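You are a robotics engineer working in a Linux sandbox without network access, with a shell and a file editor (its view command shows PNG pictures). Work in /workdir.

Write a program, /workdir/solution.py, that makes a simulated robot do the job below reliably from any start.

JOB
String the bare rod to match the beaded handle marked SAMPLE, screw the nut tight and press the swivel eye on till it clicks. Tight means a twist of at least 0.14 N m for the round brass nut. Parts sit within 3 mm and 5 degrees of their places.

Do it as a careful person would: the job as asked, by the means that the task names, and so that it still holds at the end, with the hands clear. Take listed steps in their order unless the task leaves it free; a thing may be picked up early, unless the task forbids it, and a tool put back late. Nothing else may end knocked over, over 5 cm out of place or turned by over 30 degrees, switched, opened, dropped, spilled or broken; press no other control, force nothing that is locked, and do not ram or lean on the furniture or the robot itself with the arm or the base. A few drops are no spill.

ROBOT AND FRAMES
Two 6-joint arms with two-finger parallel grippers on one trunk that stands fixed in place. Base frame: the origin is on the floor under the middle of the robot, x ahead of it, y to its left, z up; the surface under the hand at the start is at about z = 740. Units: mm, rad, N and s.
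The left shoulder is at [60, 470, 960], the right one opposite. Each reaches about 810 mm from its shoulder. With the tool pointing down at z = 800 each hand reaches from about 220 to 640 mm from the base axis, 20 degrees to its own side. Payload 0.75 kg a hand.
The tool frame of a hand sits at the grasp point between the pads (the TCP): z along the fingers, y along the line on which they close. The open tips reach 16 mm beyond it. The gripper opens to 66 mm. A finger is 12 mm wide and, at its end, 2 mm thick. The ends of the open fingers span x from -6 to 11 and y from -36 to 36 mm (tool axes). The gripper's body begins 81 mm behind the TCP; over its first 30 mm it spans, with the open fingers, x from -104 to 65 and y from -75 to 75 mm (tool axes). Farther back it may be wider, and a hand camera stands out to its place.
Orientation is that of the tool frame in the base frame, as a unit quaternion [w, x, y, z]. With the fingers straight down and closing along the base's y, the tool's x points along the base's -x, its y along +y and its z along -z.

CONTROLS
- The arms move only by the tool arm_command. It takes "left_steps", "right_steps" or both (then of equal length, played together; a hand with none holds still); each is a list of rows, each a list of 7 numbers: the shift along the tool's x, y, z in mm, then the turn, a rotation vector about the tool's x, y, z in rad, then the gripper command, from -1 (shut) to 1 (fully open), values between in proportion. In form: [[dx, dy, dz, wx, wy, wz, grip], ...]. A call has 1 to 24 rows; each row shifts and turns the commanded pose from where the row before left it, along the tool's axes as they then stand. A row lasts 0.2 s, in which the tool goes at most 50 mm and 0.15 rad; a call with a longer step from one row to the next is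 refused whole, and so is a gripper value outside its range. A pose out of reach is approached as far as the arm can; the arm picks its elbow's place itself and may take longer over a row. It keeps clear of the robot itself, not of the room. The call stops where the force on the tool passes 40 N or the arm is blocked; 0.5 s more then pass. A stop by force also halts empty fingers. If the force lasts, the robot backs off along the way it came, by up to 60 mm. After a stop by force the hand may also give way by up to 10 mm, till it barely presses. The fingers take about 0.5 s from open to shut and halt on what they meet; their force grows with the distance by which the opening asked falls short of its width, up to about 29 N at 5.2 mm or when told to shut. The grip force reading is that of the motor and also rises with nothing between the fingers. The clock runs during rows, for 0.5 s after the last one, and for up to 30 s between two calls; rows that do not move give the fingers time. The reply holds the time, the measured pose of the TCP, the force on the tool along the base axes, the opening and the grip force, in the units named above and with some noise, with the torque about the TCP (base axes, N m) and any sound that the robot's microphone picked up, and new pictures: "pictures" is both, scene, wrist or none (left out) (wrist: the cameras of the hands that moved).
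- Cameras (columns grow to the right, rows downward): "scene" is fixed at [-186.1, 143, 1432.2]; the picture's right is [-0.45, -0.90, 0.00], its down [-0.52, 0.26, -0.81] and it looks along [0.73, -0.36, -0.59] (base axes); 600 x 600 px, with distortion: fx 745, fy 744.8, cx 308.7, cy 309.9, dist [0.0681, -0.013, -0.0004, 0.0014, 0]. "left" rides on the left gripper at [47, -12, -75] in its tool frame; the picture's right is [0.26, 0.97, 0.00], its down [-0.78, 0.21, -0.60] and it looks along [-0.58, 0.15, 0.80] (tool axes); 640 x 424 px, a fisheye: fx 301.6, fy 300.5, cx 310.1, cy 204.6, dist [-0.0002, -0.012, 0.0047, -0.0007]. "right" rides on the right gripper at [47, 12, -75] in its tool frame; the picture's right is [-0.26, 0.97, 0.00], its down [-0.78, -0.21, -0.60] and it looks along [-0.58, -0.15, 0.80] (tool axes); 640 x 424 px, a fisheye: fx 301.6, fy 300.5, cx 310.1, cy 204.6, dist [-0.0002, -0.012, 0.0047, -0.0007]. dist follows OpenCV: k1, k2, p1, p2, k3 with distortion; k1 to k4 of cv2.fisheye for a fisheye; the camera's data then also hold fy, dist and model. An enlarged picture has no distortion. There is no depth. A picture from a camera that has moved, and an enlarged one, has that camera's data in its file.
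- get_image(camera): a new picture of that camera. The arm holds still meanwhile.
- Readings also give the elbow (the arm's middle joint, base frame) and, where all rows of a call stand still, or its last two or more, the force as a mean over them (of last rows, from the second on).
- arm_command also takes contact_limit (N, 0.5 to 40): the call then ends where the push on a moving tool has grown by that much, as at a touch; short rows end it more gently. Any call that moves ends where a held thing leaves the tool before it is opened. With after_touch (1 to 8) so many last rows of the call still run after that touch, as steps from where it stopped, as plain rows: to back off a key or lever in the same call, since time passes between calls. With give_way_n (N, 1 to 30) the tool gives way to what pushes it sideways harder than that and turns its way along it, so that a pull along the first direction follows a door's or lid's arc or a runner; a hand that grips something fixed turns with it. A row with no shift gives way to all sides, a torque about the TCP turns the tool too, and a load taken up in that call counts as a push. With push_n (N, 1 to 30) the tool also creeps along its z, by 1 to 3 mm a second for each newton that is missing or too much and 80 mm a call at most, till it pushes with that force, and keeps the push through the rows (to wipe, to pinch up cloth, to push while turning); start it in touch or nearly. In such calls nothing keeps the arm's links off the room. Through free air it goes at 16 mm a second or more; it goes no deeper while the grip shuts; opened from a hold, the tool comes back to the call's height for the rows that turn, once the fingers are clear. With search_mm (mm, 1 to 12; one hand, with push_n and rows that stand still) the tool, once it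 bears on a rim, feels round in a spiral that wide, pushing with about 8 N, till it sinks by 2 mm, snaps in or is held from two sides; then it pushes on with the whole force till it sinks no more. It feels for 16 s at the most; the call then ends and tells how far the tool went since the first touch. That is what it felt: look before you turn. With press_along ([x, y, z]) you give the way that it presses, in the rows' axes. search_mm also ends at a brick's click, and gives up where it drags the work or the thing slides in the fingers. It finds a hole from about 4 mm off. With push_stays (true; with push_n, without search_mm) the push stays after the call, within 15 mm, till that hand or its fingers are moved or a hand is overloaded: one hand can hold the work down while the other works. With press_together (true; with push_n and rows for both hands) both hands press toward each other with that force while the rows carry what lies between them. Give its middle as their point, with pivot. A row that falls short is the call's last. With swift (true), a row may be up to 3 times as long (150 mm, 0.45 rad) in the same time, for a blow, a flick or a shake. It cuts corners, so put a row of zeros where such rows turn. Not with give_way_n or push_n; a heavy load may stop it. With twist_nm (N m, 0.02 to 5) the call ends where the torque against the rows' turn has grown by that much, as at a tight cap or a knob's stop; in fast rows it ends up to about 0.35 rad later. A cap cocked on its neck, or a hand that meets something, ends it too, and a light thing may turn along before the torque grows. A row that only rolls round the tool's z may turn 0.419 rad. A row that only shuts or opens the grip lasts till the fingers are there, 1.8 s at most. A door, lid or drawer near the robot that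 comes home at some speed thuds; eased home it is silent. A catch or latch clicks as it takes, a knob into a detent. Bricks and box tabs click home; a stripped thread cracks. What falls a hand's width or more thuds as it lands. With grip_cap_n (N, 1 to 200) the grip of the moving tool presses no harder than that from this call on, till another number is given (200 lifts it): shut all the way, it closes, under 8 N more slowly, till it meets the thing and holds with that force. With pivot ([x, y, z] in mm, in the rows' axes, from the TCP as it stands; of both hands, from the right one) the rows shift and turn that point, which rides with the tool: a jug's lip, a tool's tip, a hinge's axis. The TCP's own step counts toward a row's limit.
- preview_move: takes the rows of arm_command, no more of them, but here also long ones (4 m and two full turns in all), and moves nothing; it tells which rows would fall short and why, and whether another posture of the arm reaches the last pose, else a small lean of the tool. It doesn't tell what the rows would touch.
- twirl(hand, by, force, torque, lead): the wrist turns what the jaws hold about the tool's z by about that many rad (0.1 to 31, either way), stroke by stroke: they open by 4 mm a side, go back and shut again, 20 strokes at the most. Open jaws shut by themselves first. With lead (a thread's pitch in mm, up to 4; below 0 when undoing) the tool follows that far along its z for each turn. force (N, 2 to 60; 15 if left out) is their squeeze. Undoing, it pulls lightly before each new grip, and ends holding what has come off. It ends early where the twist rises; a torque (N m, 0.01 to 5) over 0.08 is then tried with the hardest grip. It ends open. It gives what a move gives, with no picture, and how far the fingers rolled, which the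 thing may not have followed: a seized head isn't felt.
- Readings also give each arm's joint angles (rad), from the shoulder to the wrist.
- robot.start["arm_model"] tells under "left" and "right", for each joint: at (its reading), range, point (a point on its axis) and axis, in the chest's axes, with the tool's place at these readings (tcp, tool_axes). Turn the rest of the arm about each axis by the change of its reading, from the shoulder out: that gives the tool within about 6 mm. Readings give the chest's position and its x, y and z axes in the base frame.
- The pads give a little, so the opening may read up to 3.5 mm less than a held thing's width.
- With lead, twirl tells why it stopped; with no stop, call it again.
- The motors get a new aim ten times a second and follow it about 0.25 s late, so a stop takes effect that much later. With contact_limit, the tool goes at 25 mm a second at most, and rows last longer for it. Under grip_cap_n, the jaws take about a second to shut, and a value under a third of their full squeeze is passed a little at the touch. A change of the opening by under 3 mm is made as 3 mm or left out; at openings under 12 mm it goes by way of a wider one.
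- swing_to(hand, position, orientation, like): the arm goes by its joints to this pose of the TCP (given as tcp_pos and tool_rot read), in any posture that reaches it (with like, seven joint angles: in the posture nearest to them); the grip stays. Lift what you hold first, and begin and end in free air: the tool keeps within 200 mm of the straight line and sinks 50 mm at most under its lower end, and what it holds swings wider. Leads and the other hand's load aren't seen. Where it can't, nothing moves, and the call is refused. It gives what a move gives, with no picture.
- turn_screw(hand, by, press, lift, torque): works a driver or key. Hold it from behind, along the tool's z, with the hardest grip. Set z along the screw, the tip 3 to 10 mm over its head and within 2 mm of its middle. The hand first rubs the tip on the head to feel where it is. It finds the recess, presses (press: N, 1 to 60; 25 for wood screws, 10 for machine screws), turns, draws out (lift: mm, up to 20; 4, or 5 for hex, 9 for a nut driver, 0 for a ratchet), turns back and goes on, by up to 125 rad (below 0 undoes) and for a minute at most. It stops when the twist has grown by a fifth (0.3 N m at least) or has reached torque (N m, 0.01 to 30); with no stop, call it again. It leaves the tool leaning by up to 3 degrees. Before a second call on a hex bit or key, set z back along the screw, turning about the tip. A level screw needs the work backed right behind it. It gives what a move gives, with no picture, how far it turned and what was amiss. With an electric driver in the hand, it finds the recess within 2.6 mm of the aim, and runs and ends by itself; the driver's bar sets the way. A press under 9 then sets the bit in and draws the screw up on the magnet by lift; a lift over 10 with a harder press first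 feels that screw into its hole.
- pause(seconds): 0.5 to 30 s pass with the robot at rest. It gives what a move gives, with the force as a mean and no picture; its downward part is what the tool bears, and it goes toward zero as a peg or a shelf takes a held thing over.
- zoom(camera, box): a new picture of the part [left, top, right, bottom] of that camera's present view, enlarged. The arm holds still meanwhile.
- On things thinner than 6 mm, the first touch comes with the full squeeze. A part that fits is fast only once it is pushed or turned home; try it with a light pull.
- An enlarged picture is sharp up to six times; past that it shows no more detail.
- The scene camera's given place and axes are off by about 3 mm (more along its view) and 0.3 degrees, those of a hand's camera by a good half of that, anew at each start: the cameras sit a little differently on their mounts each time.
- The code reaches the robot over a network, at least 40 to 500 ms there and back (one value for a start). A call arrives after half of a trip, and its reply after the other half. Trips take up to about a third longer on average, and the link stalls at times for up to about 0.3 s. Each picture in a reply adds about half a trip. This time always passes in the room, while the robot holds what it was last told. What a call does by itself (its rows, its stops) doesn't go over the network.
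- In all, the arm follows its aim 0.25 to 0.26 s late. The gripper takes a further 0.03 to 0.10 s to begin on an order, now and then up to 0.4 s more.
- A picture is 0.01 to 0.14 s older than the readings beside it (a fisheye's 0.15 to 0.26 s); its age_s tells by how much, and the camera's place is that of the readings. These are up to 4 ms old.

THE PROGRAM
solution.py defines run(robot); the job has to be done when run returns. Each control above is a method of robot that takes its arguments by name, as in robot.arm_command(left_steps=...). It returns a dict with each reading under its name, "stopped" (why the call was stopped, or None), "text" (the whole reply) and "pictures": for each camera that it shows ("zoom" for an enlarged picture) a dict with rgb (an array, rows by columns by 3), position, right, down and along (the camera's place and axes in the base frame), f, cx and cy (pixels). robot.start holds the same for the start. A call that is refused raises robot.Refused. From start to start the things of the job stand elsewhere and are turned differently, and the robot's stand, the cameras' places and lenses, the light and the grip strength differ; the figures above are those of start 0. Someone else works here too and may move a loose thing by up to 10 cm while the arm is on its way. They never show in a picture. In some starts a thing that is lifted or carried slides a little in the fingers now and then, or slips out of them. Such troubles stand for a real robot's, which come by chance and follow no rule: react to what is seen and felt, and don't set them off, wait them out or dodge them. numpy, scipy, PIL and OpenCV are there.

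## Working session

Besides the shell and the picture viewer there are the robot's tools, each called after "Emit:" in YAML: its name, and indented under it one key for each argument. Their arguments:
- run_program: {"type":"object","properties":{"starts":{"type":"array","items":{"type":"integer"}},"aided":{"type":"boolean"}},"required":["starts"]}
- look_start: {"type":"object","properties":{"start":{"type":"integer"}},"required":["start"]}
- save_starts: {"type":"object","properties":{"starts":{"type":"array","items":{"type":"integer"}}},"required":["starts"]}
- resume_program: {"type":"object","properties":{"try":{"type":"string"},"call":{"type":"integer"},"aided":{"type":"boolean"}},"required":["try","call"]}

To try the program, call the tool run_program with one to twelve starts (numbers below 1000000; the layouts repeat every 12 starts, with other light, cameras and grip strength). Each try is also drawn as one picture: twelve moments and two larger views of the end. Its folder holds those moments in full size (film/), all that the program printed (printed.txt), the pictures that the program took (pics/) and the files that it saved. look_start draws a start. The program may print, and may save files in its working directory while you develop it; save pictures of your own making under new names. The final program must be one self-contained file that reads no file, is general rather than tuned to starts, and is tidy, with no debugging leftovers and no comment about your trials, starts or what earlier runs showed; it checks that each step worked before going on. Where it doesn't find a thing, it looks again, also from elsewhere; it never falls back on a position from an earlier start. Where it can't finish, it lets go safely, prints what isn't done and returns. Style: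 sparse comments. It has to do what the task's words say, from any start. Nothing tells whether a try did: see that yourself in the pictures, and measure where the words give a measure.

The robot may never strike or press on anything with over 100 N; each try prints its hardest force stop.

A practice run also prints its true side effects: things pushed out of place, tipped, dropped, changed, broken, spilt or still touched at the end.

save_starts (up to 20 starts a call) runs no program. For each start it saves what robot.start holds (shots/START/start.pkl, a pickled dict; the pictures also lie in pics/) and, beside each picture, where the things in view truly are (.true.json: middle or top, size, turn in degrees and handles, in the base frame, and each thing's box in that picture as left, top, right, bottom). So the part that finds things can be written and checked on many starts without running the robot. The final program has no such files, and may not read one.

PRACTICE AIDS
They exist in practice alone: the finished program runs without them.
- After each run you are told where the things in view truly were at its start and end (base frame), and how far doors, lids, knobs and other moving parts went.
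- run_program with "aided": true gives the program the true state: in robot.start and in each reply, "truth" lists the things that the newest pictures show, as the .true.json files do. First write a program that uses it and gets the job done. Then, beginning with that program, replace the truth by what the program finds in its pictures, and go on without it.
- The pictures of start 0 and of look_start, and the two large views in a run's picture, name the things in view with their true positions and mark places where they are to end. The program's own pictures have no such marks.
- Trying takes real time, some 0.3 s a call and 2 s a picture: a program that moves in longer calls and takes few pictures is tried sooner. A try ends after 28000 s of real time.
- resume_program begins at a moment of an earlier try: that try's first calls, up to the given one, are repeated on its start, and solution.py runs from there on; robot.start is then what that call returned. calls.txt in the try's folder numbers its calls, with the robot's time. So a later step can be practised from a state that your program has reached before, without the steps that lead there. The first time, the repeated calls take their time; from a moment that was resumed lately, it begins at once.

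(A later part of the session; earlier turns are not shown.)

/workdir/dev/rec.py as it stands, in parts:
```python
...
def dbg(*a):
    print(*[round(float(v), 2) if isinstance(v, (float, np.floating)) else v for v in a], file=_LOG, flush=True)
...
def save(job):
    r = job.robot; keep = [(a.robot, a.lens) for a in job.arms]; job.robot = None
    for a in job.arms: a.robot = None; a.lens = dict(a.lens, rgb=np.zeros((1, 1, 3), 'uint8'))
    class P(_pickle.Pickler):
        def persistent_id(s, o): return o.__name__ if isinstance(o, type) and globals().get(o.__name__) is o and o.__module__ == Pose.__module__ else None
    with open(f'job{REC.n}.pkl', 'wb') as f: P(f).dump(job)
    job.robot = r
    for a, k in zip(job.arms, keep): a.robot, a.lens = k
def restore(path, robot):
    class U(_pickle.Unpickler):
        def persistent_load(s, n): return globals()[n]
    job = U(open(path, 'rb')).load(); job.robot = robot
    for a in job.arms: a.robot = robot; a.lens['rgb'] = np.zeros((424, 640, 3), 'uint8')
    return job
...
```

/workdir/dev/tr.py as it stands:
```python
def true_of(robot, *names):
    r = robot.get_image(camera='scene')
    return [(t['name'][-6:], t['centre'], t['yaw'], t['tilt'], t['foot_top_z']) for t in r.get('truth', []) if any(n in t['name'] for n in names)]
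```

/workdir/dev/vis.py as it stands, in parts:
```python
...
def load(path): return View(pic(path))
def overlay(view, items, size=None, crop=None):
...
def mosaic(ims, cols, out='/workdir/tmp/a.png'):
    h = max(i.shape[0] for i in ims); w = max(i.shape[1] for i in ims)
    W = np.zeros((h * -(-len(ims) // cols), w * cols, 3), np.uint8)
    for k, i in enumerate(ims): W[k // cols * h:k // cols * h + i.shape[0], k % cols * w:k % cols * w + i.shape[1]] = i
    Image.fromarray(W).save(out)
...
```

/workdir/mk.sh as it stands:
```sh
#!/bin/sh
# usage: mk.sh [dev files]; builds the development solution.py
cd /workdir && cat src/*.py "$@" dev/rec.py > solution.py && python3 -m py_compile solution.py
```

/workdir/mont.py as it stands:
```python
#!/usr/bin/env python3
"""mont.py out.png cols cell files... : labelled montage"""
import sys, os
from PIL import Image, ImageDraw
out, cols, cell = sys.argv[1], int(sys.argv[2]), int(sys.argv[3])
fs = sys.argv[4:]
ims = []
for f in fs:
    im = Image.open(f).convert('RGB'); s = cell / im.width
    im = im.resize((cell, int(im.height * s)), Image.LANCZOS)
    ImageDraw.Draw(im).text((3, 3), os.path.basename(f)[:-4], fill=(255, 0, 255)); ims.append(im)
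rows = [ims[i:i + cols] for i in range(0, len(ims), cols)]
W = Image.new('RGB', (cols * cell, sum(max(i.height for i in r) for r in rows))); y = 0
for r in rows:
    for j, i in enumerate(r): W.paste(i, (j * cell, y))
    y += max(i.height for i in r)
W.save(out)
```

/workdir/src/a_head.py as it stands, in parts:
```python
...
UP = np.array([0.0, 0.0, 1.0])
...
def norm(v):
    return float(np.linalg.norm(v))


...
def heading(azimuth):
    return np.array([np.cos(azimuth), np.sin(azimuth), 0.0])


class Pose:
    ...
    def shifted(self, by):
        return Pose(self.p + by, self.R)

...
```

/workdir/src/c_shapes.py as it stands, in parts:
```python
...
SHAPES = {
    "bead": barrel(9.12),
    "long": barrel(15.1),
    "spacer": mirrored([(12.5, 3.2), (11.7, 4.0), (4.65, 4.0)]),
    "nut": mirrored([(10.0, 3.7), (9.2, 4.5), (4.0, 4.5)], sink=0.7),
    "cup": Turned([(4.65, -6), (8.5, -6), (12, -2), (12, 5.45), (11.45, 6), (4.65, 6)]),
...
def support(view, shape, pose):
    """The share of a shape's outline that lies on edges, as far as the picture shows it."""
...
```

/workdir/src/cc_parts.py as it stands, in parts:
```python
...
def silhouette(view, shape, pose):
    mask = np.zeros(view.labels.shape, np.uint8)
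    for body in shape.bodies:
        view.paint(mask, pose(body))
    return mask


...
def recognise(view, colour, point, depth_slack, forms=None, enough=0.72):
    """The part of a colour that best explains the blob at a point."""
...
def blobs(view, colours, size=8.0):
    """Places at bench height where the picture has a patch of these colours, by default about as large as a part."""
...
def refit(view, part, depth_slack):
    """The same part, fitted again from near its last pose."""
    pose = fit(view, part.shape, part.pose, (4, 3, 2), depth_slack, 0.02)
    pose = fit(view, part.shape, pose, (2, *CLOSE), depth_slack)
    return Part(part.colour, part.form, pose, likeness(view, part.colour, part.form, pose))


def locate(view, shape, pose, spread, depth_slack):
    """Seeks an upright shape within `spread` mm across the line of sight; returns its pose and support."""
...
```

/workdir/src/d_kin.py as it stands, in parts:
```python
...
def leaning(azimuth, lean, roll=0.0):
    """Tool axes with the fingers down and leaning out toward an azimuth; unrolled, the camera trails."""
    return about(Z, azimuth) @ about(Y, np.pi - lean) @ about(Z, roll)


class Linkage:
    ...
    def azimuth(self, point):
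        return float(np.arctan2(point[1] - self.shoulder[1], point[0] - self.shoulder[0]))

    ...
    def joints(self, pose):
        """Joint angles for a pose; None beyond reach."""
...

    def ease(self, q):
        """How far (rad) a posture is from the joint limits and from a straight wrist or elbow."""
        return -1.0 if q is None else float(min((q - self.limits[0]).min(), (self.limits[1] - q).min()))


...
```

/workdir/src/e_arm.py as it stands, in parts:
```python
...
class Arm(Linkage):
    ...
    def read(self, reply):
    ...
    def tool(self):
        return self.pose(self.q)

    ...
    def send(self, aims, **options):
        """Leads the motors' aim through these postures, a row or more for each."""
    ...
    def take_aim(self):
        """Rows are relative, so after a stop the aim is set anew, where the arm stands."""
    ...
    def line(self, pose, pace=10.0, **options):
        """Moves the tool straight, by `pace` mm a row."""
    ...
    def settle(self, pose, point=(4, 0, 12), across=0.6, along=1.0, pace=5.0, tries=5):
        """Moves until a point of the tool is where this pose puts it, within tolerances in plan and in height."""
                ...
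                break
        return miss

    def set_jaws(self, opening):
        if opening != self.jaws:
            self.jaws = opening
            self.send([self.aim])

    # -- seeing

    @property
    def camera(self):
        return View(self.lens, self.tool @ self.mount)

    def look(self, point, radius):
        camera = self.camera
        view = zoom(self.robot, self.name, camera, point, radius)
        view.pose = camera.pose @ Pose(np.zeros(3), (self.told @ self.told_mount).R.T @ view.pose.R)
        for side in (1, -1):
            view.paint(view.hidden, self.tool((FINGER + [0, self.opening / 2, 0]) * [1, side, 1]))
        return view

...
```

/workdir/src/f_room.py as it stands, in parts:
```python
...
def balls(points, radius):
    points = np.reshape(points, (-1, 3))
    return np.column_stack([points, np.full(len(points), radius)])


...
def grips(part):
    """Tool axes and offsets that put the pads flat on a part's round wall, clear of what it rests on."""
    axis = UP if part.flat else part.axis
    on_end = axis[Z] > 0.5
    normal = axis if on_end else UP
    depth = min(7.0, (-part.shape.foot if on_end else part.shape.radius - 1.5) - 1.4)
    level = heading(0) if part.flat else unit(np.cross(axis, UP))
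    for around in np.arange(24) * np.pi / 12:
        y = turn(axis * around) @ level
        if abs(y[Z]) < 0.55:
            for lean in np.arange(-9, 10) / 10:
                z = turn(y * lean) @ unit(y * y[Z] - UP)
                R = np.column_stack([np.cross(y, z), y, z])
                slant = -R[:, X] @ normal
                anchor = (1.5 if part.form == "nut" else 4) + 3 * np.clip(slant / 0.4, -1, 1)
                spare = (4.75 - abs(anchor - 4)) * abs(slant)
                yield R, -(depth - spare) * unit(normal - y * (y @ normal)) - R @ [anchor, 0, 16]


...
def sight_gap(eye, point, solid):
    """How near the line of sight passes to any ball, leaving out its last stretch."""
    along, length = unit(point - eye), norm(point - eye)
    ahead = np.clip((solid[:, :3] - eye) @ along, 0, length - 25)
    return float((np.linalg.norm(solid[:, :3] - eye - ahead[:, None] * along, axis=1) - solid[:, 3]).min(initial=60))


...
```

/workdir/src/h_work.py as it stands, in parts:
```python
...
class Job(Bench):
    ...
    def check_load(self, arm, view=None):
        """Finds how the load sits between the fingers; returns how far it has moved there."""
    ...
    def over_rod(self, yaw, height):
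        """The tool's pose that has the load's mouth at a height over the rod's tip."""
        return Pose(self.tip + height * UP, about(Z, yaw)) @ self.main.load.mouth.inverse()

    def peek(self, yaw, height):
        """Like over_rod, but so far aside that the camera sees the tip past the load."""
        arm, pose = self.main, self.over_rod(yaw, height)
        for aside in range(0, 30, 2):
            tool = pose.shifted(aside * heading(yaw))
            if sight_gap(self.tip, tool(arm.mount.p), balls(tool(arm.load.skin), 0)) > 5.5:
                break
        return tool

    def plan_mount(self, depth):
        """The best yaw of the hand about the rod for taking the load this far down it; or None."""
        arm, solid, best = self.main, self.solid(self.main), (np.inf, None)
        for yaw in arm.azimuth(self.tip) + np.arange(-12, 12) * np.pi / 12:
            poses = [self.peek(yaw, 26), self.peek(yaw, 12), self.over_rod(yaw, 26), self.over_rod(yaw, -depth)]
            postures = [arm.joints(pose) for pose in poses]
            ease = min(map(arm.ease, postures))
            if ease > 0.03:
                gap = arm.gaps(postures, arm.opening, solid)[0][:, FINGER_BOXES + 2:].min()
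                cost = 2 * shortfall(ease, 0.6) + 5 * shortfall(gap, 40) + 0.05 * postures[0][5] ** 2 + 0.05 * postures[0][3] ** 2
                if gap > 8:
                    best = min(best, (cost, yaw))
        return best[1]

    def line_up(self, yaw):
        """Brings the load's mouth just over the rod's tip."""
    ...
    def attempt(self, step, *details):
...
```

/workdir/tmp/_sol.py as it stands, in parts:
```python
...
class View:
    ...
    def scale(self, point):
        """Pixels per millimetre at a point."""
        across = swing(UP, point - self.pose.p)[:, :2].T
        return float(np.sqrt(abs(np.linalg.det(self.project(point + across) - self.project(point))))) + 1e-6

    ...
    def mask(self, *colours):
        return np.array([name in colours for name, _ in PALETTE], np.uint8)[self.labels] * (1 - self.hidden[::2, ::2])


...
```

```bash
cd /workdir && cut -c1-530 runs/015_start0/trace.txt
```

```text
[0.44 0.59 1.1  0.04 1.52 0.49] [[-3.05 -1.62  0.05 -3.05  0.25 -3.05]
 [ 3.05  1.42  2.91  3.05  2.2   3.05]]
  # 2 twirl fingers rolled: 1.501 strokes: 2
  twirl 2 597.3 1.5 [  2.59   2.26 -15.05] [0.44 0.59 1.11 0.04 1.51 1.99] [-2.6 -0.4  1.5] [-0.08 -0.04 -0.02] 29.7
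[('ss nut', [465.0, -270.0, 963.0], -90.0, 0, [958.0, 967.0]), ('le rod', [465.0, -270.0, 860.0], -90.0, 0, [748.0, 972.0])]
  # 5 twirl fingers rolled: 3.002 strokes: 4
  twirl 5 642.6 3 [ -0.04   2.18 -16.64] [0.44 0.59 1.12 0.04 1.51 1.86] [6.  2.7 0.6] [-0.01  0.16 -0.02] 66.0
[('ss nut', [465.0, -270.0, 962.0], 97.0, 0, [958.0, 967.0]), ('le rod', [465.0, -270.0, 860.0], -91.0, 0, [748.0, 972.0])]
  # 8 twirl fingers rolled: 6.004 strokes: 3
  twirl 8 670.2 6 [ -1.22   1.04 -18.59] [0.44 0.59 1.13 0.04 1.5  1.55] [-3.9 -1.3 -1.8] [ 0.15 -0.21 -0.01] 30.6
[('ss nut', [465.0, -270.0, 961.0], 117.0, 0, [957.0, 966.0]), ('le rod', [465.0, -270.0, 860.0], -91.0, 0, [748.0, 972.0])]
  # 11 twirl fingers rolled: 6.004 strokes: 3
  twirl 11 696.6 6 [ -1.34   1.65 -19.  ] [0.44 0.59 1.13 0.04 1.5  1.26] [5.  2.8 2.6] [-0.04  0.22  0.  ] 30.6
[('ss nut', [465.0, -270.0, 961.0], 134.0, 0, [956.0, 965.0]), ('le rod', [465.0, -270.0, 860.0], -91.0, 0, [748.0, 972.0])]
  # 14 twirl fingers rolled: 6.004 strokes: 3
  twirl 14 736.3 6 [ -0.49   2.83 -18.95] [0.44 0.59 1.13 0.04 1.49 0.96] [7.4 3.6 1.8] [-0.07  0.25  0.01] 66.0
[('ss nut', [465.0, -270.0, 960.0], 152.0, 0, [955.0, 964.0]), ('le rod', [465.0, -270.0, 860.0], -90.0, 0, [748.0, 972.0])]
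  # 17 twirl fingers rolled: 4.102 strokes: 4
  twirl 17 802.0 6 [  2.95   0.95 -21.81] [0.43 0.59 1.14 0.05 1.47 2.66] [4.3 2.7 0.2] [-0.01  0.16  0.03] 65.8
[('ss nut', [465.0, -270.0, 959.0], -85.0, 0, [954.0, 963.0]), ('le rod', [465.0, -270.0, 860.0], -90.0, 0, [748.0, 972.0])]
  # 20 twirl fingers rolled: 6.004 strokes: 3
  twirl 20 830.2 6 [  3.08   0.98 -21.98] [0.43 0.58 1.15 0.05 1.47 2.37] [-1.4 -1.1 -0.6] [ 0.   -0.08  0.02] 30.6
[('ss nut', [465.0, -270.0, 958.0], -75.0, 0, [953.0, 962.0]), ('le rod', [465.0, -270.0, 860.0], -90.0, 0, [748.0, 972.0])]
  # 23 twirl fingers rolled: 6.004 strokes: 4
  twirl 23 864.9 6 [  2.75   2.06 -22.14] [0.44 0.59 1.14 0.04 1.47 2.05] [-0.4  0.5 -1.1] [ 0.02 -0.21  0.02] 29.9
[('ss nut', [465.0, -270.0, 957.0], -48.0, 0, [953.0, 962.0]), ('le rod', [465.0, -270.0, 860.0], -90.0, 0, [748.0, 972.0])]
  # 26 twirl fingers rolled: 4.276 strokes: 4 stopped: the twist at the wrist rose to the torque asked for
  twirl 26 900.6 6 [  1.9   -1.41 -22.21] [0.43 0.59 1.14 0.05 1.47 0.13] [-0.3  0.3  0.9] [-0.02 -0.1  -0.03] 30.4
[('ss nut', [465.0, -270.0, 957.0], -124.0, 0, [953.0, 962.0]), ('le rod', [465.0, -270.0, 860.0], -90.0, 0, [748.0, 972.0])]
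real 958.37 cpu 1.3
```

```bash
cd /workdir
python3 - <<'E'
p='src/f_room.py'; s=open(p).read()
s=s.replace("""(1.5 if part.form == "nut" else 4)""","4")
open(p,'w').write(s)
p='src/e_arm.py'; s=open(p).read()
s=s.replace("""    # -- seeing
""","""    def roll(self, to, pace=0.4, **options):
        \"\"\"Rolls the wrist alone; returns why it was stopped, if it was.\"\"\"
        by = to - self.aim[5]
        count = int(abs(by) / pace) + 1
        rows = [[0, 0, 0, 0, 0, float(by / count), self.jaws / 33 - 1]] * count
        stopped = self.read(self.robot.arm_command(**{self.name + "_steps": rows}, **options))["stopped"]
        self.aim, self.aim_known = (self.reading, False) if stopped else (np.r_[self.aim[:5], to], self.aim_known)
        return stopped

    # -- seeing
""")
open(p,'w').write(s)
p='src/d_kin.py'; s=open(p).read()
s=s.replace("""    def ease(self, q):""","""    def upright(self, point, local, roll):
        \"\"\"The pose that has a point of the tool at a place, leaning no more than the reach asks for.\"\"\"
        for lean in np.arange(0, 0.5, 0.01):
            pose = Pose(point, leaning(self.azimuth(point), lean, roll)) @ Pose(-np.array(local))
            q = self.joints(pose)
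            if q is not None and q[2] > 0.3:
                break
        return pose

    def ease(self, q):""")
open(p,'w').write(s)
E
cat > dev/e7.py <<'E'
def run(robot):
    job = restore('/workdir/runs/013_start0/job41.pkl', robot)
    arm = job.main
    arm.set_jaws(32.0); arm.load = None
    dbg(true_of(robot, 'nut', 'rod'))
    ends = (0, 0, 16)
    for stroke in range(12):
        arm.roll(0.0 if stroke == 0 else -2.7)
        if stroke == 0:
            view = arm.look(job.tip - 8 * UP, 28)
            for d in (9, 12, 15):
                seen, score = locate(view, SHAPES['nut'], Pose(job.tip - d * UP), 0, 3)
                dbg('  nut', score, seen.p - job.tip)
            arm.roll(-2.7)
        pose = arm.upright(job.tip - 17 * UP, ends, -2.7)
        miss = arm.tool(ends) - pose(ends)
        dbg(' before', miss)
        if norm(miss) > 1.3:
            arm.settle(pose, ends, across=1.0, along=1.0, pace=3)
        arm.jaws = 0.0
        arm.send([arm.aim], grip_cap_n=10)
        dbg(' shut', arm.opening, arm.tool(ends) - pose(ends), arm.moment)
        stopped = arm.roll(2.7, twist_nm=0.08)
        dbg('stroke', stroke, REC.n, REC.t, stopped, arm.q[5], arm.opening, arm.tool(ends) - pose(ends), arm.moment)
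        arm.set_jaws(32.0)
        arm.take_aim()
        dbg(true_of(robot, 'nut', 'rod'))
        if stopped and stroke > 4: break
    save(job)
    arm.roll(-1.5)
    arm.settle(arm.upright(job.tip - 17 * UP, ends, -1.5), ends, across=1.0, along=1.0, pace=3)
    arm.jaws = 0.0
    arm.send([arm.aim], grip_cap_n=200)
    for k in range(16):
        arm.roll(arm.aim[5] + 0.1, 0.05)
        dbg('slow', REC.n, arm.aim[5], arm.reading[5], arm.moment, arm.opening, true_of(robot, 'nut', 'rod'))
        save(job)
E
./mk.sh dev/tr.py dev/e7.py
```

```text
(no output)
```

Emit:
resume_program:
  try: "013_start0"
  call: 400
  aided: true

```text
start 0: the program ran to its end; ended at 708 s after 94 calls; force stops 0; side effects: hd nut is still touched; picture: runs/016_start0/film.png
truly, at the start (base frame, mm): brass end cup middle [644.0, -267.0, 746.0], turned -97.0 degrees; brown bead middle [392.0, -328.0, 749.0], turned 155.0 degrees; cream spacer middle [551.0, -338.0, 744.0], turned 40.0 degrees; black bead middle [630.0, -212.0, 749.0], turned 133.0 degrees; teal spacer middle [294.0, -385.0, 744.0], turned -106.0 degrees; long red bead middle [591.0, -464.0, 763.0], turned -78.0 degrees; teal spacer middle [259.0, -187.0, 744.0], turned -104.0 degrees; black bead middle [536.0, -635.0, 749.0], turned -150.0 degrees; cream spacer middle [516.0, -129.0, 752.0], turned -31.0 degrees; brown bead middle [444.0, -400.0, 757.0], turned -37.0 degrees; brass end cup middle [455.0, -525.0, 754.0], turned 90.0 degrees; round brass nut middle [574.0, -259.0, 744.0], turned -22.0 degrees; swivel eye middle [573.0, 78.0, 746.0], turned 134.0 degrees; bare handle rod middle [465.0, -270.0, 860.0], turned -90.0 degrees; letter e type block middle [445.0, 143.0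, 764.0], turned -90.0 degrees; letter m type block middle [445.0, 195.0, 764.0], turned -90.0 degrees
truly, at the end (base frame, mm): brass end cup middle [466.0, -269.0, 801.0], turned -54.0 degrees; brown bead middle [467.0, -269.0, 816.0], turned -178.0 degrees; cream spacer middle [469.0, -266.0, 919.0], turned 82.0 degrees; black bead middle [469.0, -267.0, 906.0], turned 120.0 degrees; teal spacer middle [468.0, -268.0, 855.0], turned -17.0 degrees; long red bead middle [468.0, -267.0, 874.0], turned -28.0 degrees; teal spacer middle [468.0, -267.0, 893.0], turned -41.0 degrees; black bead middle [467.0, -268.0, 842.0], turned -95.0 degrees; cream spacer middle [467.0, -268.0, 829.0], turned -52.0 degrees; brown bead middle [469.0, -266.0, 932.0], turned -38.0 degrees; brass end cup middle [469.0, -266.0, 947.0], turned 117.0 degrees; round brass nut middle [469.0, -265.0, 957.0], turned -57.0 degrees; swivel eye middle [573.0, 78.0, 746.0], turned 134.0 degrees; bare handle rod middle [467.0, -268.0, 861.0], turned -90.0 degrees; finished sample handle middle [650.0, -355.0, 875.0], turned -90.0 degrees; yellow bead middle [469.0, -132.0, 757.0], turned 88.0 degrees
```

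```bash
cd /workdir && cut -c1-230 runs/016_start0/trace.txt | sed 's/, (.le rod.*, -9\(.\).0, \(.\), .*/ rod \1 \2/'
```

```text
[('ss nut', [465.0, -270.0, 963.0], -6.0, 0, [959.0, 968.0]) rod 0 0
  nut 0.83 [ 0.26 -0.22 -8.84]
  nut 0.82 [ 0.27 -0.22 -8.87]
  nut 0.22 [ -0.29  -0.28 -14.59]
 before [ 2.11 -0.49  6.87]
   settle [ 1.68 -0.73  0.85]
   settle [ 0.78 -1.36  0.43]
   settle [0.62 0.14 0.26]
 shut 19.1 [0.51 0.26 0.49] [ 0.04 -0.17  0.02]
stroke 0 10 602.3 None 2.73 18.6 [-0.63  0.53  0.67] [-0.14  0.16  0.02]
[('ss nut', [465.0, -270.0, 962.0], 50.0, 0, [958.0, 967.0]) rod 0 0
 before [-0.49  0.53  0.16]
 shut 19.3 [-1.42  0.93  0.47] [-0.24  0.2   0.02]
stroke 1 15 612.6 None 2.72 19.6 [-0.75 -0.39  0.68] [-0.06  0.07  0.02]
[('ss nut', [465.0, -270.0, 961.0], 104.0, 0, [957.0, 966.0]) rod 0 0
 before [-0.77  1.05  1.57]
   settle [-0.77  1.23  0.17]
   settle [-1.11  0.89 -1.04]
   settle [-0.41  0.39 -0.96]
 shut 18.9 [ 0.41 -0.24 -1.06] [ 0.16 -0.21 -0.05]
stroke 2 23 626.1 None 2.73 18.6 [ 0.53 -0.06 -1.47] [0.07 0.13 0.02]
[('ss nut', [465.0, -270.0, 961.0], 158.0, 0, [956.0, 965.0]) rod 1 0
 before [ 1.47  0.49 -1.35]
   settle [ 0.85 -0.53 -0.26]
   settle [ 0.69 -0.42  0.14]
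 shut 19.3 [ 0.49 -0.43  0.26] [-0.02 -0.1  -0.01]
stroke 3 30 638.4 None 2.73 19.3 [-0.12 -0.98  0.07] [-0.07  0.04  0.04]
[('ss nut', [465.0, -270.0, 960.0], -153.0, 0, [955.0, 964.0]) rod 0 0
 before [-0.45 -1.29  0.67]
   settle [2.1  0.47 0.37]
   settle [ 0.43 -0.47  0.75]
 shut 19.1 [ 0.25 -0.54  0.95] [ 0.   -0.09  0.  ]
stroke 4 37 650.4 None 2.72 18.6 [ 0.14 -0.57  0.35] [0.01 0.14 0.02]
[('ss nut', [465.0, -270.0, 959.0], -94.0, 0, [954.0, 963.0]) rod 1 0
 before [-0.64 -1.01  0.86]
   settle [ 0.54 -0.08 -0.43]
 shut 19.3 [ 1.17  0.42 -0.44] [-0.06 -0.04  0.  ]
stroke 5 43 661.8 None 2.72 19.3 [ 1.06  0.81 -0.82] [-0.18  0.2   0.05]
[('ss nut', [465.0, -270.0, 958.0], -44.0, 0, [954.0, 963.0]) rod 1 0
 before [ 1.53  1.38 -0.45]
   settle [-0.84  0.51  0.38]
 shut 19.1 [-1.    0.42  0.48] [ 0.   -0.13  0.03]
stroke 6 49 672.7 None 2.72 18.6 [-0.85 -0.55  0.65] [-0.14  0.15  0.04]
[('ss nut', [465.0, -270.0, 957.0], 15.0, 0, [953.0, 962.0]) rod 0 0
 before [-1.41 -0.13  1.27]
   settle [-1.14  0.31 -0.04]
   settle [ 0.08 -0.15  0.39]
 shut 19.3 [0.59 0.35 0.34] [ 0.   -0.17 -0.01]
  # 56 arm_command stopped in row 5 (right hand): the torque grew by the amount asked; the commanded pose is now the measured one
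stroke 7 56 683.2 stopped in row 5 (right hand): the torque grew by the amount asked; the commanded pose is now the measured one -1.43 19.3 [0.43 0.65 0.18] [-0.09  0.    0.05]
[('ss nut', [465.0, -270.0, 957.0], -28.0, 0, [953.0, 962.0]), ('le rod', [465.0, -270.0, 860.0], -89.0, 0, [748.0, 972.0])]
   settle [-0.92 -0.25  0.76]
slow 63 -1.44 -1.46 [ 0.13 -0.1   0.15] 18.4 [('ss nut', [463.0, -271.0, 957.0], -33.0, 1, [953.0, 962.0]) rod 1 1
slow 65 -1.34 -1.37 [ 0.07 -0.09  0.22] 18.4 [('ss nut', [463.0, -271.0, 957.0], -38.0, 1, [953.0, 962.0]) rod 1 1
slow 67 -1.24 -1.27 [ 0.09 -0.07  0.3 ] 18.4 [('ss nut', [463.0, -271.0, 958.0], -44.0, 1, [953.0, 962.0]) rod 1 1
slow 69 -1.14 -1.17 [ 0.11 -0.09  0.25] 18.4 [('ss nut', [463.0, -271.0, 958.0], -50.0, 1, [953.0, 962.0]) rod 1 1
slow 71 -1.04 -1.07 [ 0.12 -0.05  0.32] 18.4 [('ss nut', [463.0, -271.0, 958.0], -53.0, 1, [953.0, 962.0]) rod 1 1
slow 73 -0.94 -0.97 [0.03 0.06 0.21] 18.6 [('ss nut', [463.0, -271.0, 958.0], -54.0, 1, [953.0, 962.0]) rod 1 1
slow 75 -0.84 -0.86 [ 0.1  -0.14  0.2 ] 18.9 [('ss nut', [463.0, -271.0, 958.0], -55.0, 1, [953.0, 962.0]) rod 1 1
slow 77 -0.74 -0.75 [0.02 0.04 0.08] 18.9 [('ss nut', [463.0, -271.0, 958.0], -55.0, 1, [953.0, 962.0]) rod 1 1
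slow 79 -0.64 -0.65 [ 0.03 -0.01  0.07] 18.6 [('ss nut', [463.0, -271.0, 958.0], -55.0, 1, [953.0, 962.0]) rod 0 1
slow 81 -0.54 -0.55 [ 0.04 -0.09  0.08] 18.2 [('ss nut', [463.0, -270.0, 958.0], -55.0, 0, [953.0, 962.0]) rod 1 0
slow 83 -0.44 -0.46 [ 0.04 -0.02  0.16] 18.2 [('ss nut', [464.0, -270.0, 958.0], -56.0, 0, [953.0, 962.0]) rod 1 0
slow 85 -0.34 -0.37 [-0.01  0.07  0.27] 18.2 [('ss nut', [464.0, -270.0, 958.0], -57.0, 0, [953.0, 962.0]) rod 1 0
slow 87 -0.24 -0.26 [ 0.05 -0.07  0.21] 18.4 [('ss nut', [465.0, -269.0, 958.0], -58.0, 0, [953.0, 962.0]) rod 1 0
slow 89 -0.14 -0.15 [ 0.01 -0.21  0.04] 15.4 [('ss nut', [469.0, -266.0, 958.0], -58.0, 2, [953.0, 962.0]) rod 0 2
  # 91 arm_command stopped in row 3 (right hand): the held thing left the tool; the commanded pose is now the measured one
slow 91 -0.05 -0.05 [ 0.03 -0.18 -0.01] 0.0 [('ss nut', [469.0, -265.0, 958.0], -58.0, 2, [953.0, 962.0]) rod 0 2
slow 93 0.05 0.04 [ 0.15 -0.13  0.02] 0.0 [('ss nut', [469.0, -265.0, 957.0], -57.0, 2, [953.0, 962.0]) rod 0 2
real 342.03 cpu 1.55
```

```bash
cd /workdir
python3 - <<'E'
p='src/h_work.py'; s=open(p).read()
a=s.index("    def peek(self"); b=s.index("    def plan_mount")
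s=s[:a]+'''    def peek(self, yaw, height):
        """Like over_rod, but so far aside that the camera sees the tip past the load and the fingers."""
        arm, pose = self.main, self.over_rod(yaw, height)
        fingers = [np.linspace((9, y, 16), (24, y, -45), 20) for y in (-arm.opening / 2, arm.opening / 2)]
        blind = np.vstack([arm.load.skin, *fingers])
        for aside, way in product(range(0, 30, 2), (0, 0.8, -0.8, 1.6, -1.6)):
            tool = pose.shifted(aside * heading(yaw + way))
            if sight_gap(self.tip, tool(arm.mount.p), balls(tool(blind), 0)) > 5.5:
                break
        return tool

'''+s[b:]
open(p,'w').write(s)
E
cat > dev/e7.py <<'E'
def run(robot):
    job = restore('/workdir/runs/016_start0/job66.pkl', robot)
    arm = job.main
    arm.set_jaws(34.0)
    job.stack += 9
    arm.line(arm.upright(job.tip + 12 * UP, (0, 0, 16), arm.q[5]), 6)
    yaw = job.attempt(job.fetch, "brass", "eye", 1, lambda: job.plan_mount(8))
    dbg('yaw', yaw, 'hold', arm.load.pose.p, arm.load.pose.z, arm.joints(job.over_rod(yaw, 0)))
    save(job)
    job.line_up(yaw)
    save(job)
    mouth = arm.load.mouth.p
    dbg(true_of(robot, 'eye', 'rod'))
    for height in (1, -1, -3, -5, -7, -9, -12):
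        pose = job.over_rod(yaw, height)
        arm.line(pose, 2.5, learn=0, rest=3)
        dbg('  down', REC.n, height, arm.tool(mouth) - pose(mouth), arm.force, arm.moment, arm.opening)
        job.check_load(arm)
        dbg(true_of(robot, 'eye', 'rod'))
        save(job)
E
./mk.sh dev/tr.py dev/e7.py
```

```text
(no output)
```

Emit:
resume_program:
  try: "016_start0"
  call: 466
  aided: true

```text
start 0: the program crashed; ended at 1007 s after 100 calls; force stops 0; side effects: hd eye is still touched; picture: runs/017_start0/film.png
truly, at the start (base frame, mm): brass end cup middle [644.0, -267.0, 746.0], turned -97.0 degrees; brown bead middle [392.0, -328.0, 749.0], turned 155.0 degrees; cream spacer middle [551.0, -338.0, 744.0], turned 40.0 degrees; black bead middle [630.0, -212.0, 749.0], turned 133.0 degrees; teal spacer middle [294.0, -385.0, 744.0], turned -106.0 degrees; long red bead middle [591.0, -464.0, 763.0], turned -78.0 degrees; teal spacer middle [259.0, -187.0, 744.0], turned -104.0 degrees; black bead middle [536.0, -635.0, 749.0], turned -150.0 degrees; cream spacer middle [516.0, -129.0, 752.0], turned -31.0 degrees; brown bead middle [444.0, -400.0, 757.0], turned -37.0 degrees; brass end cup middle [455.0, -525.0, 754.0], turned 90.0 degrees; round brass nut middle [574.0, -259.0, 744.0], turned -22.0 degrees; swivel eye middle [573.0, 78.0, 746.0], turned 134.0 degrees; bare handle rod middle [465.0, -270.0, 860.0], turned -90.0 degrees; letter e type block middle [445.0, 143.0, 764.0], turned -90.0 degrees; letter m type block middle [445.0, 195.0, 764.0], turned -90.0 degrees
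truly, at the end (base frame, mm): brass end cup middle [465.0, -271.0, 801.0], turned -54.0 degrees; brown bead middle [466.0, -270.0, 816.0], turned -177.0 degrees; cream spacer middle [465.0, -270.0, 919.0], turned 89.0 degrees; black bead middle [465.0, -270.0, 906.0], turned 125.0 degrees; teal spacer middle [465.0, -270.0, 855.0], turned -14.0 degrees; long red bead middle [465.0, -270.0, 874.0], turned -25.0 degrees; teal spacer middle [465.0, -270.0, 893.0], turned -36.0 degrees; black bead middle [465.0, -270.0, 842.0], turned -94.0 degrees; cream spacer middle [465.0, -270.0, 829.0], turned -52.0 degrees; brown bead middle [465.0, -270.0, 932.0], turned -30.0 degrees; brass end cup middle [465.0, -270.0, 947.0], turned 126.0 degrees; round brass nut middle [465.0, -270.0, 957.0], turned -38.0 degrees; swivel eye middle [463.0, -270.0, 1019.0], turned -178.0 degrees; bare handle rod middle [465.0, -270.0, 860.0], turned -90.0 degrees; finished sample handle middle [650.0, -355.0, 875.0], turned -90.0 degrees; yellow bead middle [469.0, -132.0, 757.0], turned 88.0 degrees
Traceback (most recent call last):
  File "solution.py", line 1668, in run
    try: _run(REC)
         ~~~~^^^^^
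  File "solution.py", line 1612, in run
    job.line_up(yaw)
    ~~~~~~~~~~~^^^^^
  File "solution.py", line 1549, in line_up
    self.find_tip(view, spread)
    ~~~~~~~~~~~~~^^^^^^^^^^^^^^
  File "solution.py", line 1266, in find_tip
    raise Setback("the rod's tip is not seen")
<run_path>.Setback: the rod's tip is not seen
```

```bash
cd /workdir && cut -c1-230 runs/017_start0/trace.txt | sed 's/, (.le rod.*, -9\(.\).0, \(.\), .*/ rod \1 \2/'
```

```text
== fetch brass eye [567.06  67.97 751.14] 0.59 call 2 t 693.5
  grasp right
  grasp left 1.75 32.1 [-0.64  1.17  0.91 -0.13  0.56 -1.52] lean 0.51
  stand 6 0.79 [ 11.16 -22.28  16.09] [-0.04 -0.02  0.04]
   calib [ 0.08  0.06  0.22  0.49  4.17 -0.71] [-0.14  0.42  0.74] [ 468.18 -270.18  739.8 ]
  note 8 brass eye [557.  67. 747.] 0.35;
  inspect 8 brass eye 0.35 [557.01  67.06 746.93] [-10.05  -0.91  -4.21] 103.77
SETBACK 8 the brass eye is not where it was
  note 12 brass eye [568.  70. 746.] 0.51; brown bead [601. 454. 753.] 0.50; brass cup [508. 142. 755.] 0.35;
== fetch brass eye [567.52  70.05 746.32] 0.51 call 12 t 722.5
  grasp right
  grasp left 2.48 32.1 [-0.59  1.2   0.88 -0.41  0.6  -1.17] lean 0.54
  note 16
  inspect 16 brass eye 0.3 [556.52  67.74 746.89] [-11.    -2.31   0.57] 102.53
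SETBACK 16 the brass eye is not where it was
  note 20 brass eye [567.  69. 747.] 0.53; brown bead [598. 453. 753.] 0.51; brass cup [508. 143. 752.] 0.33; brass cup [447. 199. 747.] 0.31;
== fetch brass eye [566.72  68.92 746.6 ] 0.53 call 20 t 757.1
  grasp right
  grasp left 3.24 32.1 [-0.6   1.2   0.87 -0.34  0.62 -1.31] lean 0.52
  note 24 brass eye [557.  67. 747.] 0.32;
  inspect 24 brass eye 0.32 [557.    67.39 746.67] [-9.72 -1.54  0.07] 101.79
SETBACK 24 the brass eye is not where it was
  note 28 brass eye [566.  70. 749.] 0.65; brass cup [508. 144. 754.] 0.33; brass cup [508. 199. 753.] 0.31;
== fetch brass eye [566.43  69.72 748.5 ] 0.65 call 28 t 791.5
  grasp right
  grasp left 4.06 32.1 [-0.63  1.17  0.92 -0.19  0.55 -1.42] lean 0.52
  note 32 brass eye [557.  67. 747.] 0.37;
  inspect 32 brass eye 0.37 [557.2   67.13 746.57] [-9.23 -2.59 -1.93] 63.56
SETBACK 32 the brass eye is not where it was
  note 36 brass eye [567.  70. 749.] 0.52; black bead [765. 310. 747.] 0.33;
== fetch brass eye [566.53  69.66 748.55] 0.52 call 36 t 829.5
  grasp right
  grasp left 4.59 32.1 [-0.61  1.19  0.89 -0.31  0.6  -1.37] lean 0.52
  note 40 brass eye [557.  68. 747.] 0.31;
  inspect 40 brass eye 0.31 [556.76  67.57 746.71] [-9.77 -2.09 -1.84] 101.96
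SETBACK 40 the brass eye is not where it was
  note 44 brass eye [567.  69. 748.] 0.53; brass cup [509. 146. 751.] 0.31;
== fetch brass eye [567.1   69.34 748.05] 0.53 call 44 t 866.3
  grasp right
  grasp left 5.3 32.1 [-0.61  1.19  0.88 -0.3   0.6  -1.38] lean 0.52
  note 48
  inspect 48 brass eye 0.29 [557.21  67.11 746.58] [-9.89 -2.23 -1.47] 102.31
SETBACK 48 the brass eye is not where it was
  note 52 brass eye [568.  71. 745.] 0.53; brown bead [603. 453. 754.] 0.51; brass cup [509. 143. 754.] 0.33; brass cup [445. 141. 756.] 0.33; black bead [781. 304. 751.] 0.33; brass nut [449. 203. 754.] 0.31;
== fetch brass eye [568.28  71.08 744.9 ] 0.53 call 52 t 904.6
  grasp right
  grasp left 1.01 32.1 [-0.63  1.19  0.86 -0.18  0.6   0.22] lean 0.5
  note 56 brass eye [557.  68. 747.] 0.57;
  inspect 56 brass eye 0.57 [556.7   68.   747.31] [-11.58  -3.08   2.42] 99.48
   calib [ 0.08  0.06  0.22  0.49  4.17 -0.71] [-0.14  0.42  0.74] [556.7   68.   747.31] raised 0
  grasp left 6.87 32.1 [-0.69  1.33  0.52 -0.01  1.03  1.59] lean 0.26
  inspect 58 brass eye 0.8 [558.96  68.63 748.81] [2.27 0.63 1.5 ] 102.72
   calib [ 0.05  0.07  0.23  0.53  4.14 -0.78] [-0.25  0.41  0.73] [558.82  68.53 748.73] raised 0
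  grasp left 6.51 32.1 [-0.68  1.34  0.49 -0.01  1.05  1.61] lean 0.26
  inspect 61 brass eye 0.85 [558.54  68.89 748.47] [-0.28  0.36 -0.27] 102.42
   calib [ 0.08 -0.01  0.22  0.52  4.31 -0.62] [-0.01  0.05  0.68] [558.77  68.78 748.87] raised 0
   settle [ 0.26 -0.97  0.35]
   settle [0.47 0.16 1.1 ]
   settle [0.62 0.17 1.02]
   settle [0.79 0.05 0.99]
  closed 67 14.5 [ 3.45 -0.8  11.67]
  load 69 0.82 14.5 [ 2.88  0.07 11.6 ] [-0.58  0.07 -0.06] 1.02 [ 0.98 -0.01  0.22]
  put [301.18 -61.23 760.42] [-1.11  1.12  0.94 -0.15  0.87  2.08]
== fetch brass eye [305.82 -64.72 748.71] 0.9 call 74 t 957.1
  grasp right 0.7 32.1 [0.99 0.94 1.28 0.1  0.98 0.93] lean 0.1
  note 79 brass eye [313. -61. 748.] 0.31;
  inspect 79 brass eye 0.31 [313.32 -61.02 747.53] [ 7.5   3.7  -1.18] 78.44
SETBACK 79 the brass eye is not where it was
  note 81 yellow bead [ 472. -131.  754.] 0.83; brass eye [314. -62. 741.] 0.58;
== fetch brass eye [314.21 -62.25 741.  ] 0.58 call 81 t 975.9
  grasp right 2.89 32.1 [ 1.09  0.9   1.41 -0.26  0.77  1.3 ] lean 0.2
  note 83 brass eye [315. -61. 749.] 0.81;
  inspect 83 brass eye 0.81 [315.46 -61.45 748.77] [1.25 0.8  7.77] 103.48
   calib [-0.55  0.3  -0.76  1.09  0.42  3.31] [ 2.77 -0.53 -0.99] [315.46 -61.45 748.77] raised 0
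  grasp right 1.59 32.1 [0.97 0.96 1.24 0.1  1.   0.93] lean 0.1
  inspect 85 brass eye 0.82 [314.88 -60.4  749.43] [-0.58  1.05  0.66] 103.7
   calib [-0.54  0.32 -0.76  1.08  0.37  3.47] [ 2.65 -0.62 -0.9 ] [314.8  -60.4  749.41] raised 0
  grasp right 1.41 32.1 [0.98 0.96 1.23 0.1  1.01 0.93] lean 0.1
  inspect 87 brass eye 0.87 [315.52 -60.91 749.78] [ 0.73 -0.51  0.37] 103.54
   calib [-0.52  0.34 -0.8   1.06  0.39  3.48] [ 2.63 -0.65 -0.92] [315.5  -60.88 749.78] raised 0
   settle [-1.53 -1.81 -3.4 ]
   settle [ 0.63  0.49 -0.32]
   settle [0.6  0.78 1.26]
   settle [-0.29 -0.42 -1.04]
   settle [-0.29 -0.52 -1.23]
   settle [-0.81 -0.7  -1.11]
  closed 95 15.0 [ 3.05  0.7  10.08]
  load 97 0.78 15.0 [ 2.79 -0.03  9.9 ] [-0.26 -0.03 -0.19] 1.28 [-0.99  0.02  0.12]
yaw 1.51 hold [ 2.79 -0.03  9.9 ] [-0.99  0.02  0.12] [-0.02  0.72  1.74  1.68  1.64 -2.44]
  load 100 0.73 15.0 [ 2.88  0.24 10.16] [0.09 0.26 0.27] 0.59 [-0.99  0.01  0.13]
  tip 100 0.42 [ 470.44 -271.92  967.75] [ 2.76 -0.98 -4.98] [-0.  0.  1.]
Traceback (most recent call last):
  File "solution.py", line 1668, in run
    try: _run(REC)
         ~~~~^^^^^
  File "solution.py", line 1612, in run
    job.line_up(yaw)
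    ~~~~~~~~~~~^^^^^
  File "solution.py", line 1549, in line_up
    self.find_tip(view, spread)
    ~~~~~~~~~~~~~^^^^^^^^^^^^^^
  File "solution.py", line 1266, in find_tip
    raise Setback("the rod's tip is not seen")
<run_path>.Setback: the rod's tip is not seen

real 278.11 cpu 91.53
```

```bash
cd /workdir && cat dev/vis.py; ls runs/017_start0/pics | grep png | tr '\n' ' '; grep -n zoom runs/017_start0/calls.txt | tail -32 | tr '\n' ';'
```

```text
import sys, json, glob, pickle, os
import numpy as np, cv2
from PIL import Image
np.set_printoptions(precision=2, suppress=True, linewidth=200)
_src = ''.join(open(f).read() for f in sorted(glob.glob('/workdir/src/*.py')))
open('/workdir/tmp/_sol.py', 'w').write(_src)
exec(compile(_src, '/workdir/tmp/_sol.py', 'exec'))
def dbg(*a): pass
def pic(path):
    path = path[:-4] if path.endswith('.png') else path
    d = json.load(open(path + '.json')); d['rgb'] = np.asarray(Image.open(path + '.png').convert('RGB')); return d
def load(path): return View(pic(path))
def overlay(view, items, size=None, crop=None):
    im = view.rgb.copy(); k = 2
    im = cv2.resize(im, None, fx=k, fy=k, interpolation=cv2.INTER_CUBIC)
    for shape, pose in items:
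        _, px, _, outer = drawn(view, shape, pose)
        for p, o in zip((px + 0.5) * k - 0.5, outer):
            if np.abs(p).max() < 5000: cv2.circle(im, (int(p[0] * 16), int(p[1] * 16)), 40, (255, 0, 255) if o else (0, 255, 255), -1, cv2.LINE_AA, 4)
    if crop:
        c = view.project(items[0][1].p) * k; r = crop * view.scale(items[0][1].p) * k
        im = cv2.getRectSubPix(im, (int(2 * r), int(2 * r)), tuple(float(x) for x in c))
    if size: im = cv2.resize(im, (size, int(size * im.shape[0] / im.shape[1])), interpolation=cv2.INTER_AREA)
    return im
def label(im, text):
    im = np.ascontiguousarray(im)
    for i, t in enumerate(text.split('\n')):
        cv2.putText(im, t, (3, 13 + 14 * i), 0, 0.42, (0, 0, 0), 3, cv2.LINE_AA); cv2.putText(im, t, (3, 13 + 14 * i), 0, 0.42, (255, 255, 0), 1, cv2.LINE_AA)
    return im
def mosaic(ims, cols, out='/workdir/tmp/a.png'):
    h = max(i.shape[0] for i in ims); w = max(i.shape[1] for i in ims)
    W = np.zeros((h * -(-len(ims) // cols), w * cols, 3), np.uint8)
    for k, i in enumerate(ims): W[k // cols * h:k // cols * h + i.shape[0], k % cols * w:k % cols * w + i.shape[1]] = i
    Image.fromarray(W).save(out)
KINDS={'brass end cup':('cup','brass'),'brown bead':('bead','brown'),'black bead':('bead','black'),'yellow bead':('bead','yellow'),'long red bead':('long','red'),'cream spacer':('spacer','cream'),'teal spacer':('spacer','teal'),'pink spacer':('spacer','pink'),'round brass nut':('nut','brass'),'swivel eye':('eye','brass')}
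def truth_of(d):
    T={}
    for n,name,kw,r in pickle.load(open(d+'/log.pkl','rb')):
        for t in r.get('truth') or []:
            if not any(k[0]==t['name'] and norm(np.array(k[1])-t['centre'])<5 for k in T): T[t['name'],tuple(t['centre'])]=t
    return list(T.values())
def pics_of(d):
    """(file, camera, last reading) for each picture after the start"""
    fs=[f for f in sorted(glob.glob(d+'/pics/*.png'),key=lambda f:int(os.path.basename(f).split('_')[0])) if '/000_' not in f]; out=[]; last=None
    for n,name,kw,r in pickle.load(open(d+'/log.pkl','rb')):
        if 'right_tcp_pos' in r: last=r
        if name in ('zoom','get_image') and len(out)<len(fs): out.append((fs[len(out)],kw['camera'],dict(last,n=n)))
    return out
517_scene.png 523_zoom.png 525_zoom.png 529_zoom.png 534_zoom.png 538_zoom.png 543_zoom.png 547_zoom.png 551_zoom.png 556_zoom.png 560_zoom.png 564_zoom.png 569_zoom.png 573_zoom.png 577_zoom.png 580_zoom.png 583_zoom.png 591_zoom.png 601_zoom.png 603_zoom.png 605_zoom.png 608_zoom.png 610_zoom.png 620_zoom.png 623_zoom.png 377:377 571.9 s zoom;384:384 578.5 s zoom;387:387 580.4 s zoom;390:390 582.3 s zoom;393:393 584.2 s zoom;396:396 586.4 s zoom;399:399 588.5 s zoom;404:404 590.9 s zoom;472:472 704.8 s zoom;474:474 708.9 s zoom;478:478 722.6 s zoom;482:482 743.5 s zoom;486:486 757.2 s zoom;490:490 778.4 s zoom;494:494 791.6 s zoom;498:498 816.6 s zoom;502:502 829.6 s zoom;506:506 853.2 s zoom;510:510 866.4 s zoom;514:514 891.0 s zoom;518:518 904.7 s zoom;522:522 926.6 s zoom;524:524 934.1 s zoom;527:527 936.8 s zoom;535:535 945.1 s zoom;545:545 970.7 s zoom;547:547 976.0 s zoom;549:549 981.9 s zoom;551:551 984.2 s zoom;553:553 986.2 s zoom;563:563 997.3 s zoom;566:566 1006.8 s zoom;
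```

```bash
cd /workdir/runs/017_start0/pics && python3 /workdir/mont.py /workdir/tmp/a.png 3 400 525_zoom.png 529_zoom.png 577_zoom.png 601_zoom.png 620_zoom.png 623_zoom.png
```

```text
(no output)
```

View /workdir/tmp/a.png

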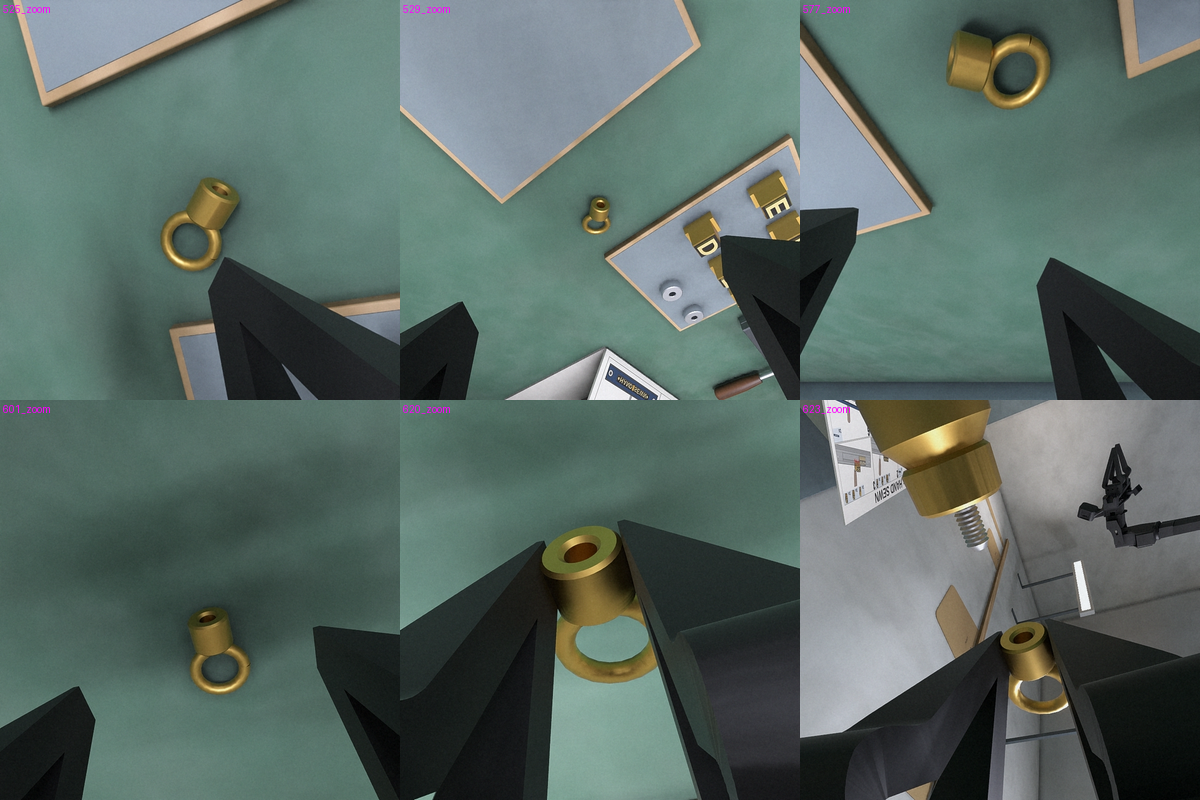

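```bash
cd /workdir && cat > tmp/t12.py <<'E'
exec(open('dev/vis.py').read())
ims=[]
for n in (525,577,601,605):
    v=load(f'runs/017_start0/pics/{n}_zoom')
    ps=[recognise(v,'brass',p,12,['eye']) for p in blobs(v,['brass'])]
    p=max(ps,key=lambda p:p.score)
    ins=silhouette(v,p.shape,p.pose)>0
    print(n,p.score,support(v,p.shape,p.pose),v.mask('brass')[ins].mean(),p.pose.p,v.scale(p.pose.p))
    q=p
    for i in range(3):
        q=refit(v,q,30); print('   ',q.score,q.pose.p)
    ims.append(overlay(v,[(p.shape,p.pose)],300,34)); ims.append(overlay(v,[(p.shape,q.pose)],300,34))
mosaic(ims,4)
E
python3 tmp/t12.py
```

```text
525 0.40211479751046125 0.44968559790159257 0.8340192043895748 [564.62  57.97 751.66] 4.347202253746596
    0.4635254602881661 [564.61  58.02 751.91]
    0.7845849524470848 [564.24  57.95 753.25]
    0.786697769997906 [564.24  57.95 753.27]
577 0.4020179962487205 0.4658349616357707 0.5447836296544784 [559.78  80.52 749.02] 5.710272922791039
    0.4212111666777597 [559.73  80.53 749.15]
    0.42158040628762594 [559.85  80.15 748.68]
    0.4135803825078978 [559.57  79.42 748.96]
601 0.7814954157206133 0.7814954157206133 0.9021632251720747 [314.95 -63.74 746.54] 4.083737832289702
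    0.7813107545922998 [314.95 -63.74 746.54]
    0.781358802227263 [314.95 -63.74 746.55]
    0.7810776076434073 [314.95 -63.73 746.55]
605 0.813710059554864 0.813710059554864 0.8804395604395604 [315.58 -65.09 747.94] 4.458671660840523
    0.8136134527963633 [315.58 -65.09 747.94]
    0.8136592852023624 [315.58 -65.09 747.94]
    0.8137078105758846 [315.59 -65.09 747.93]
```

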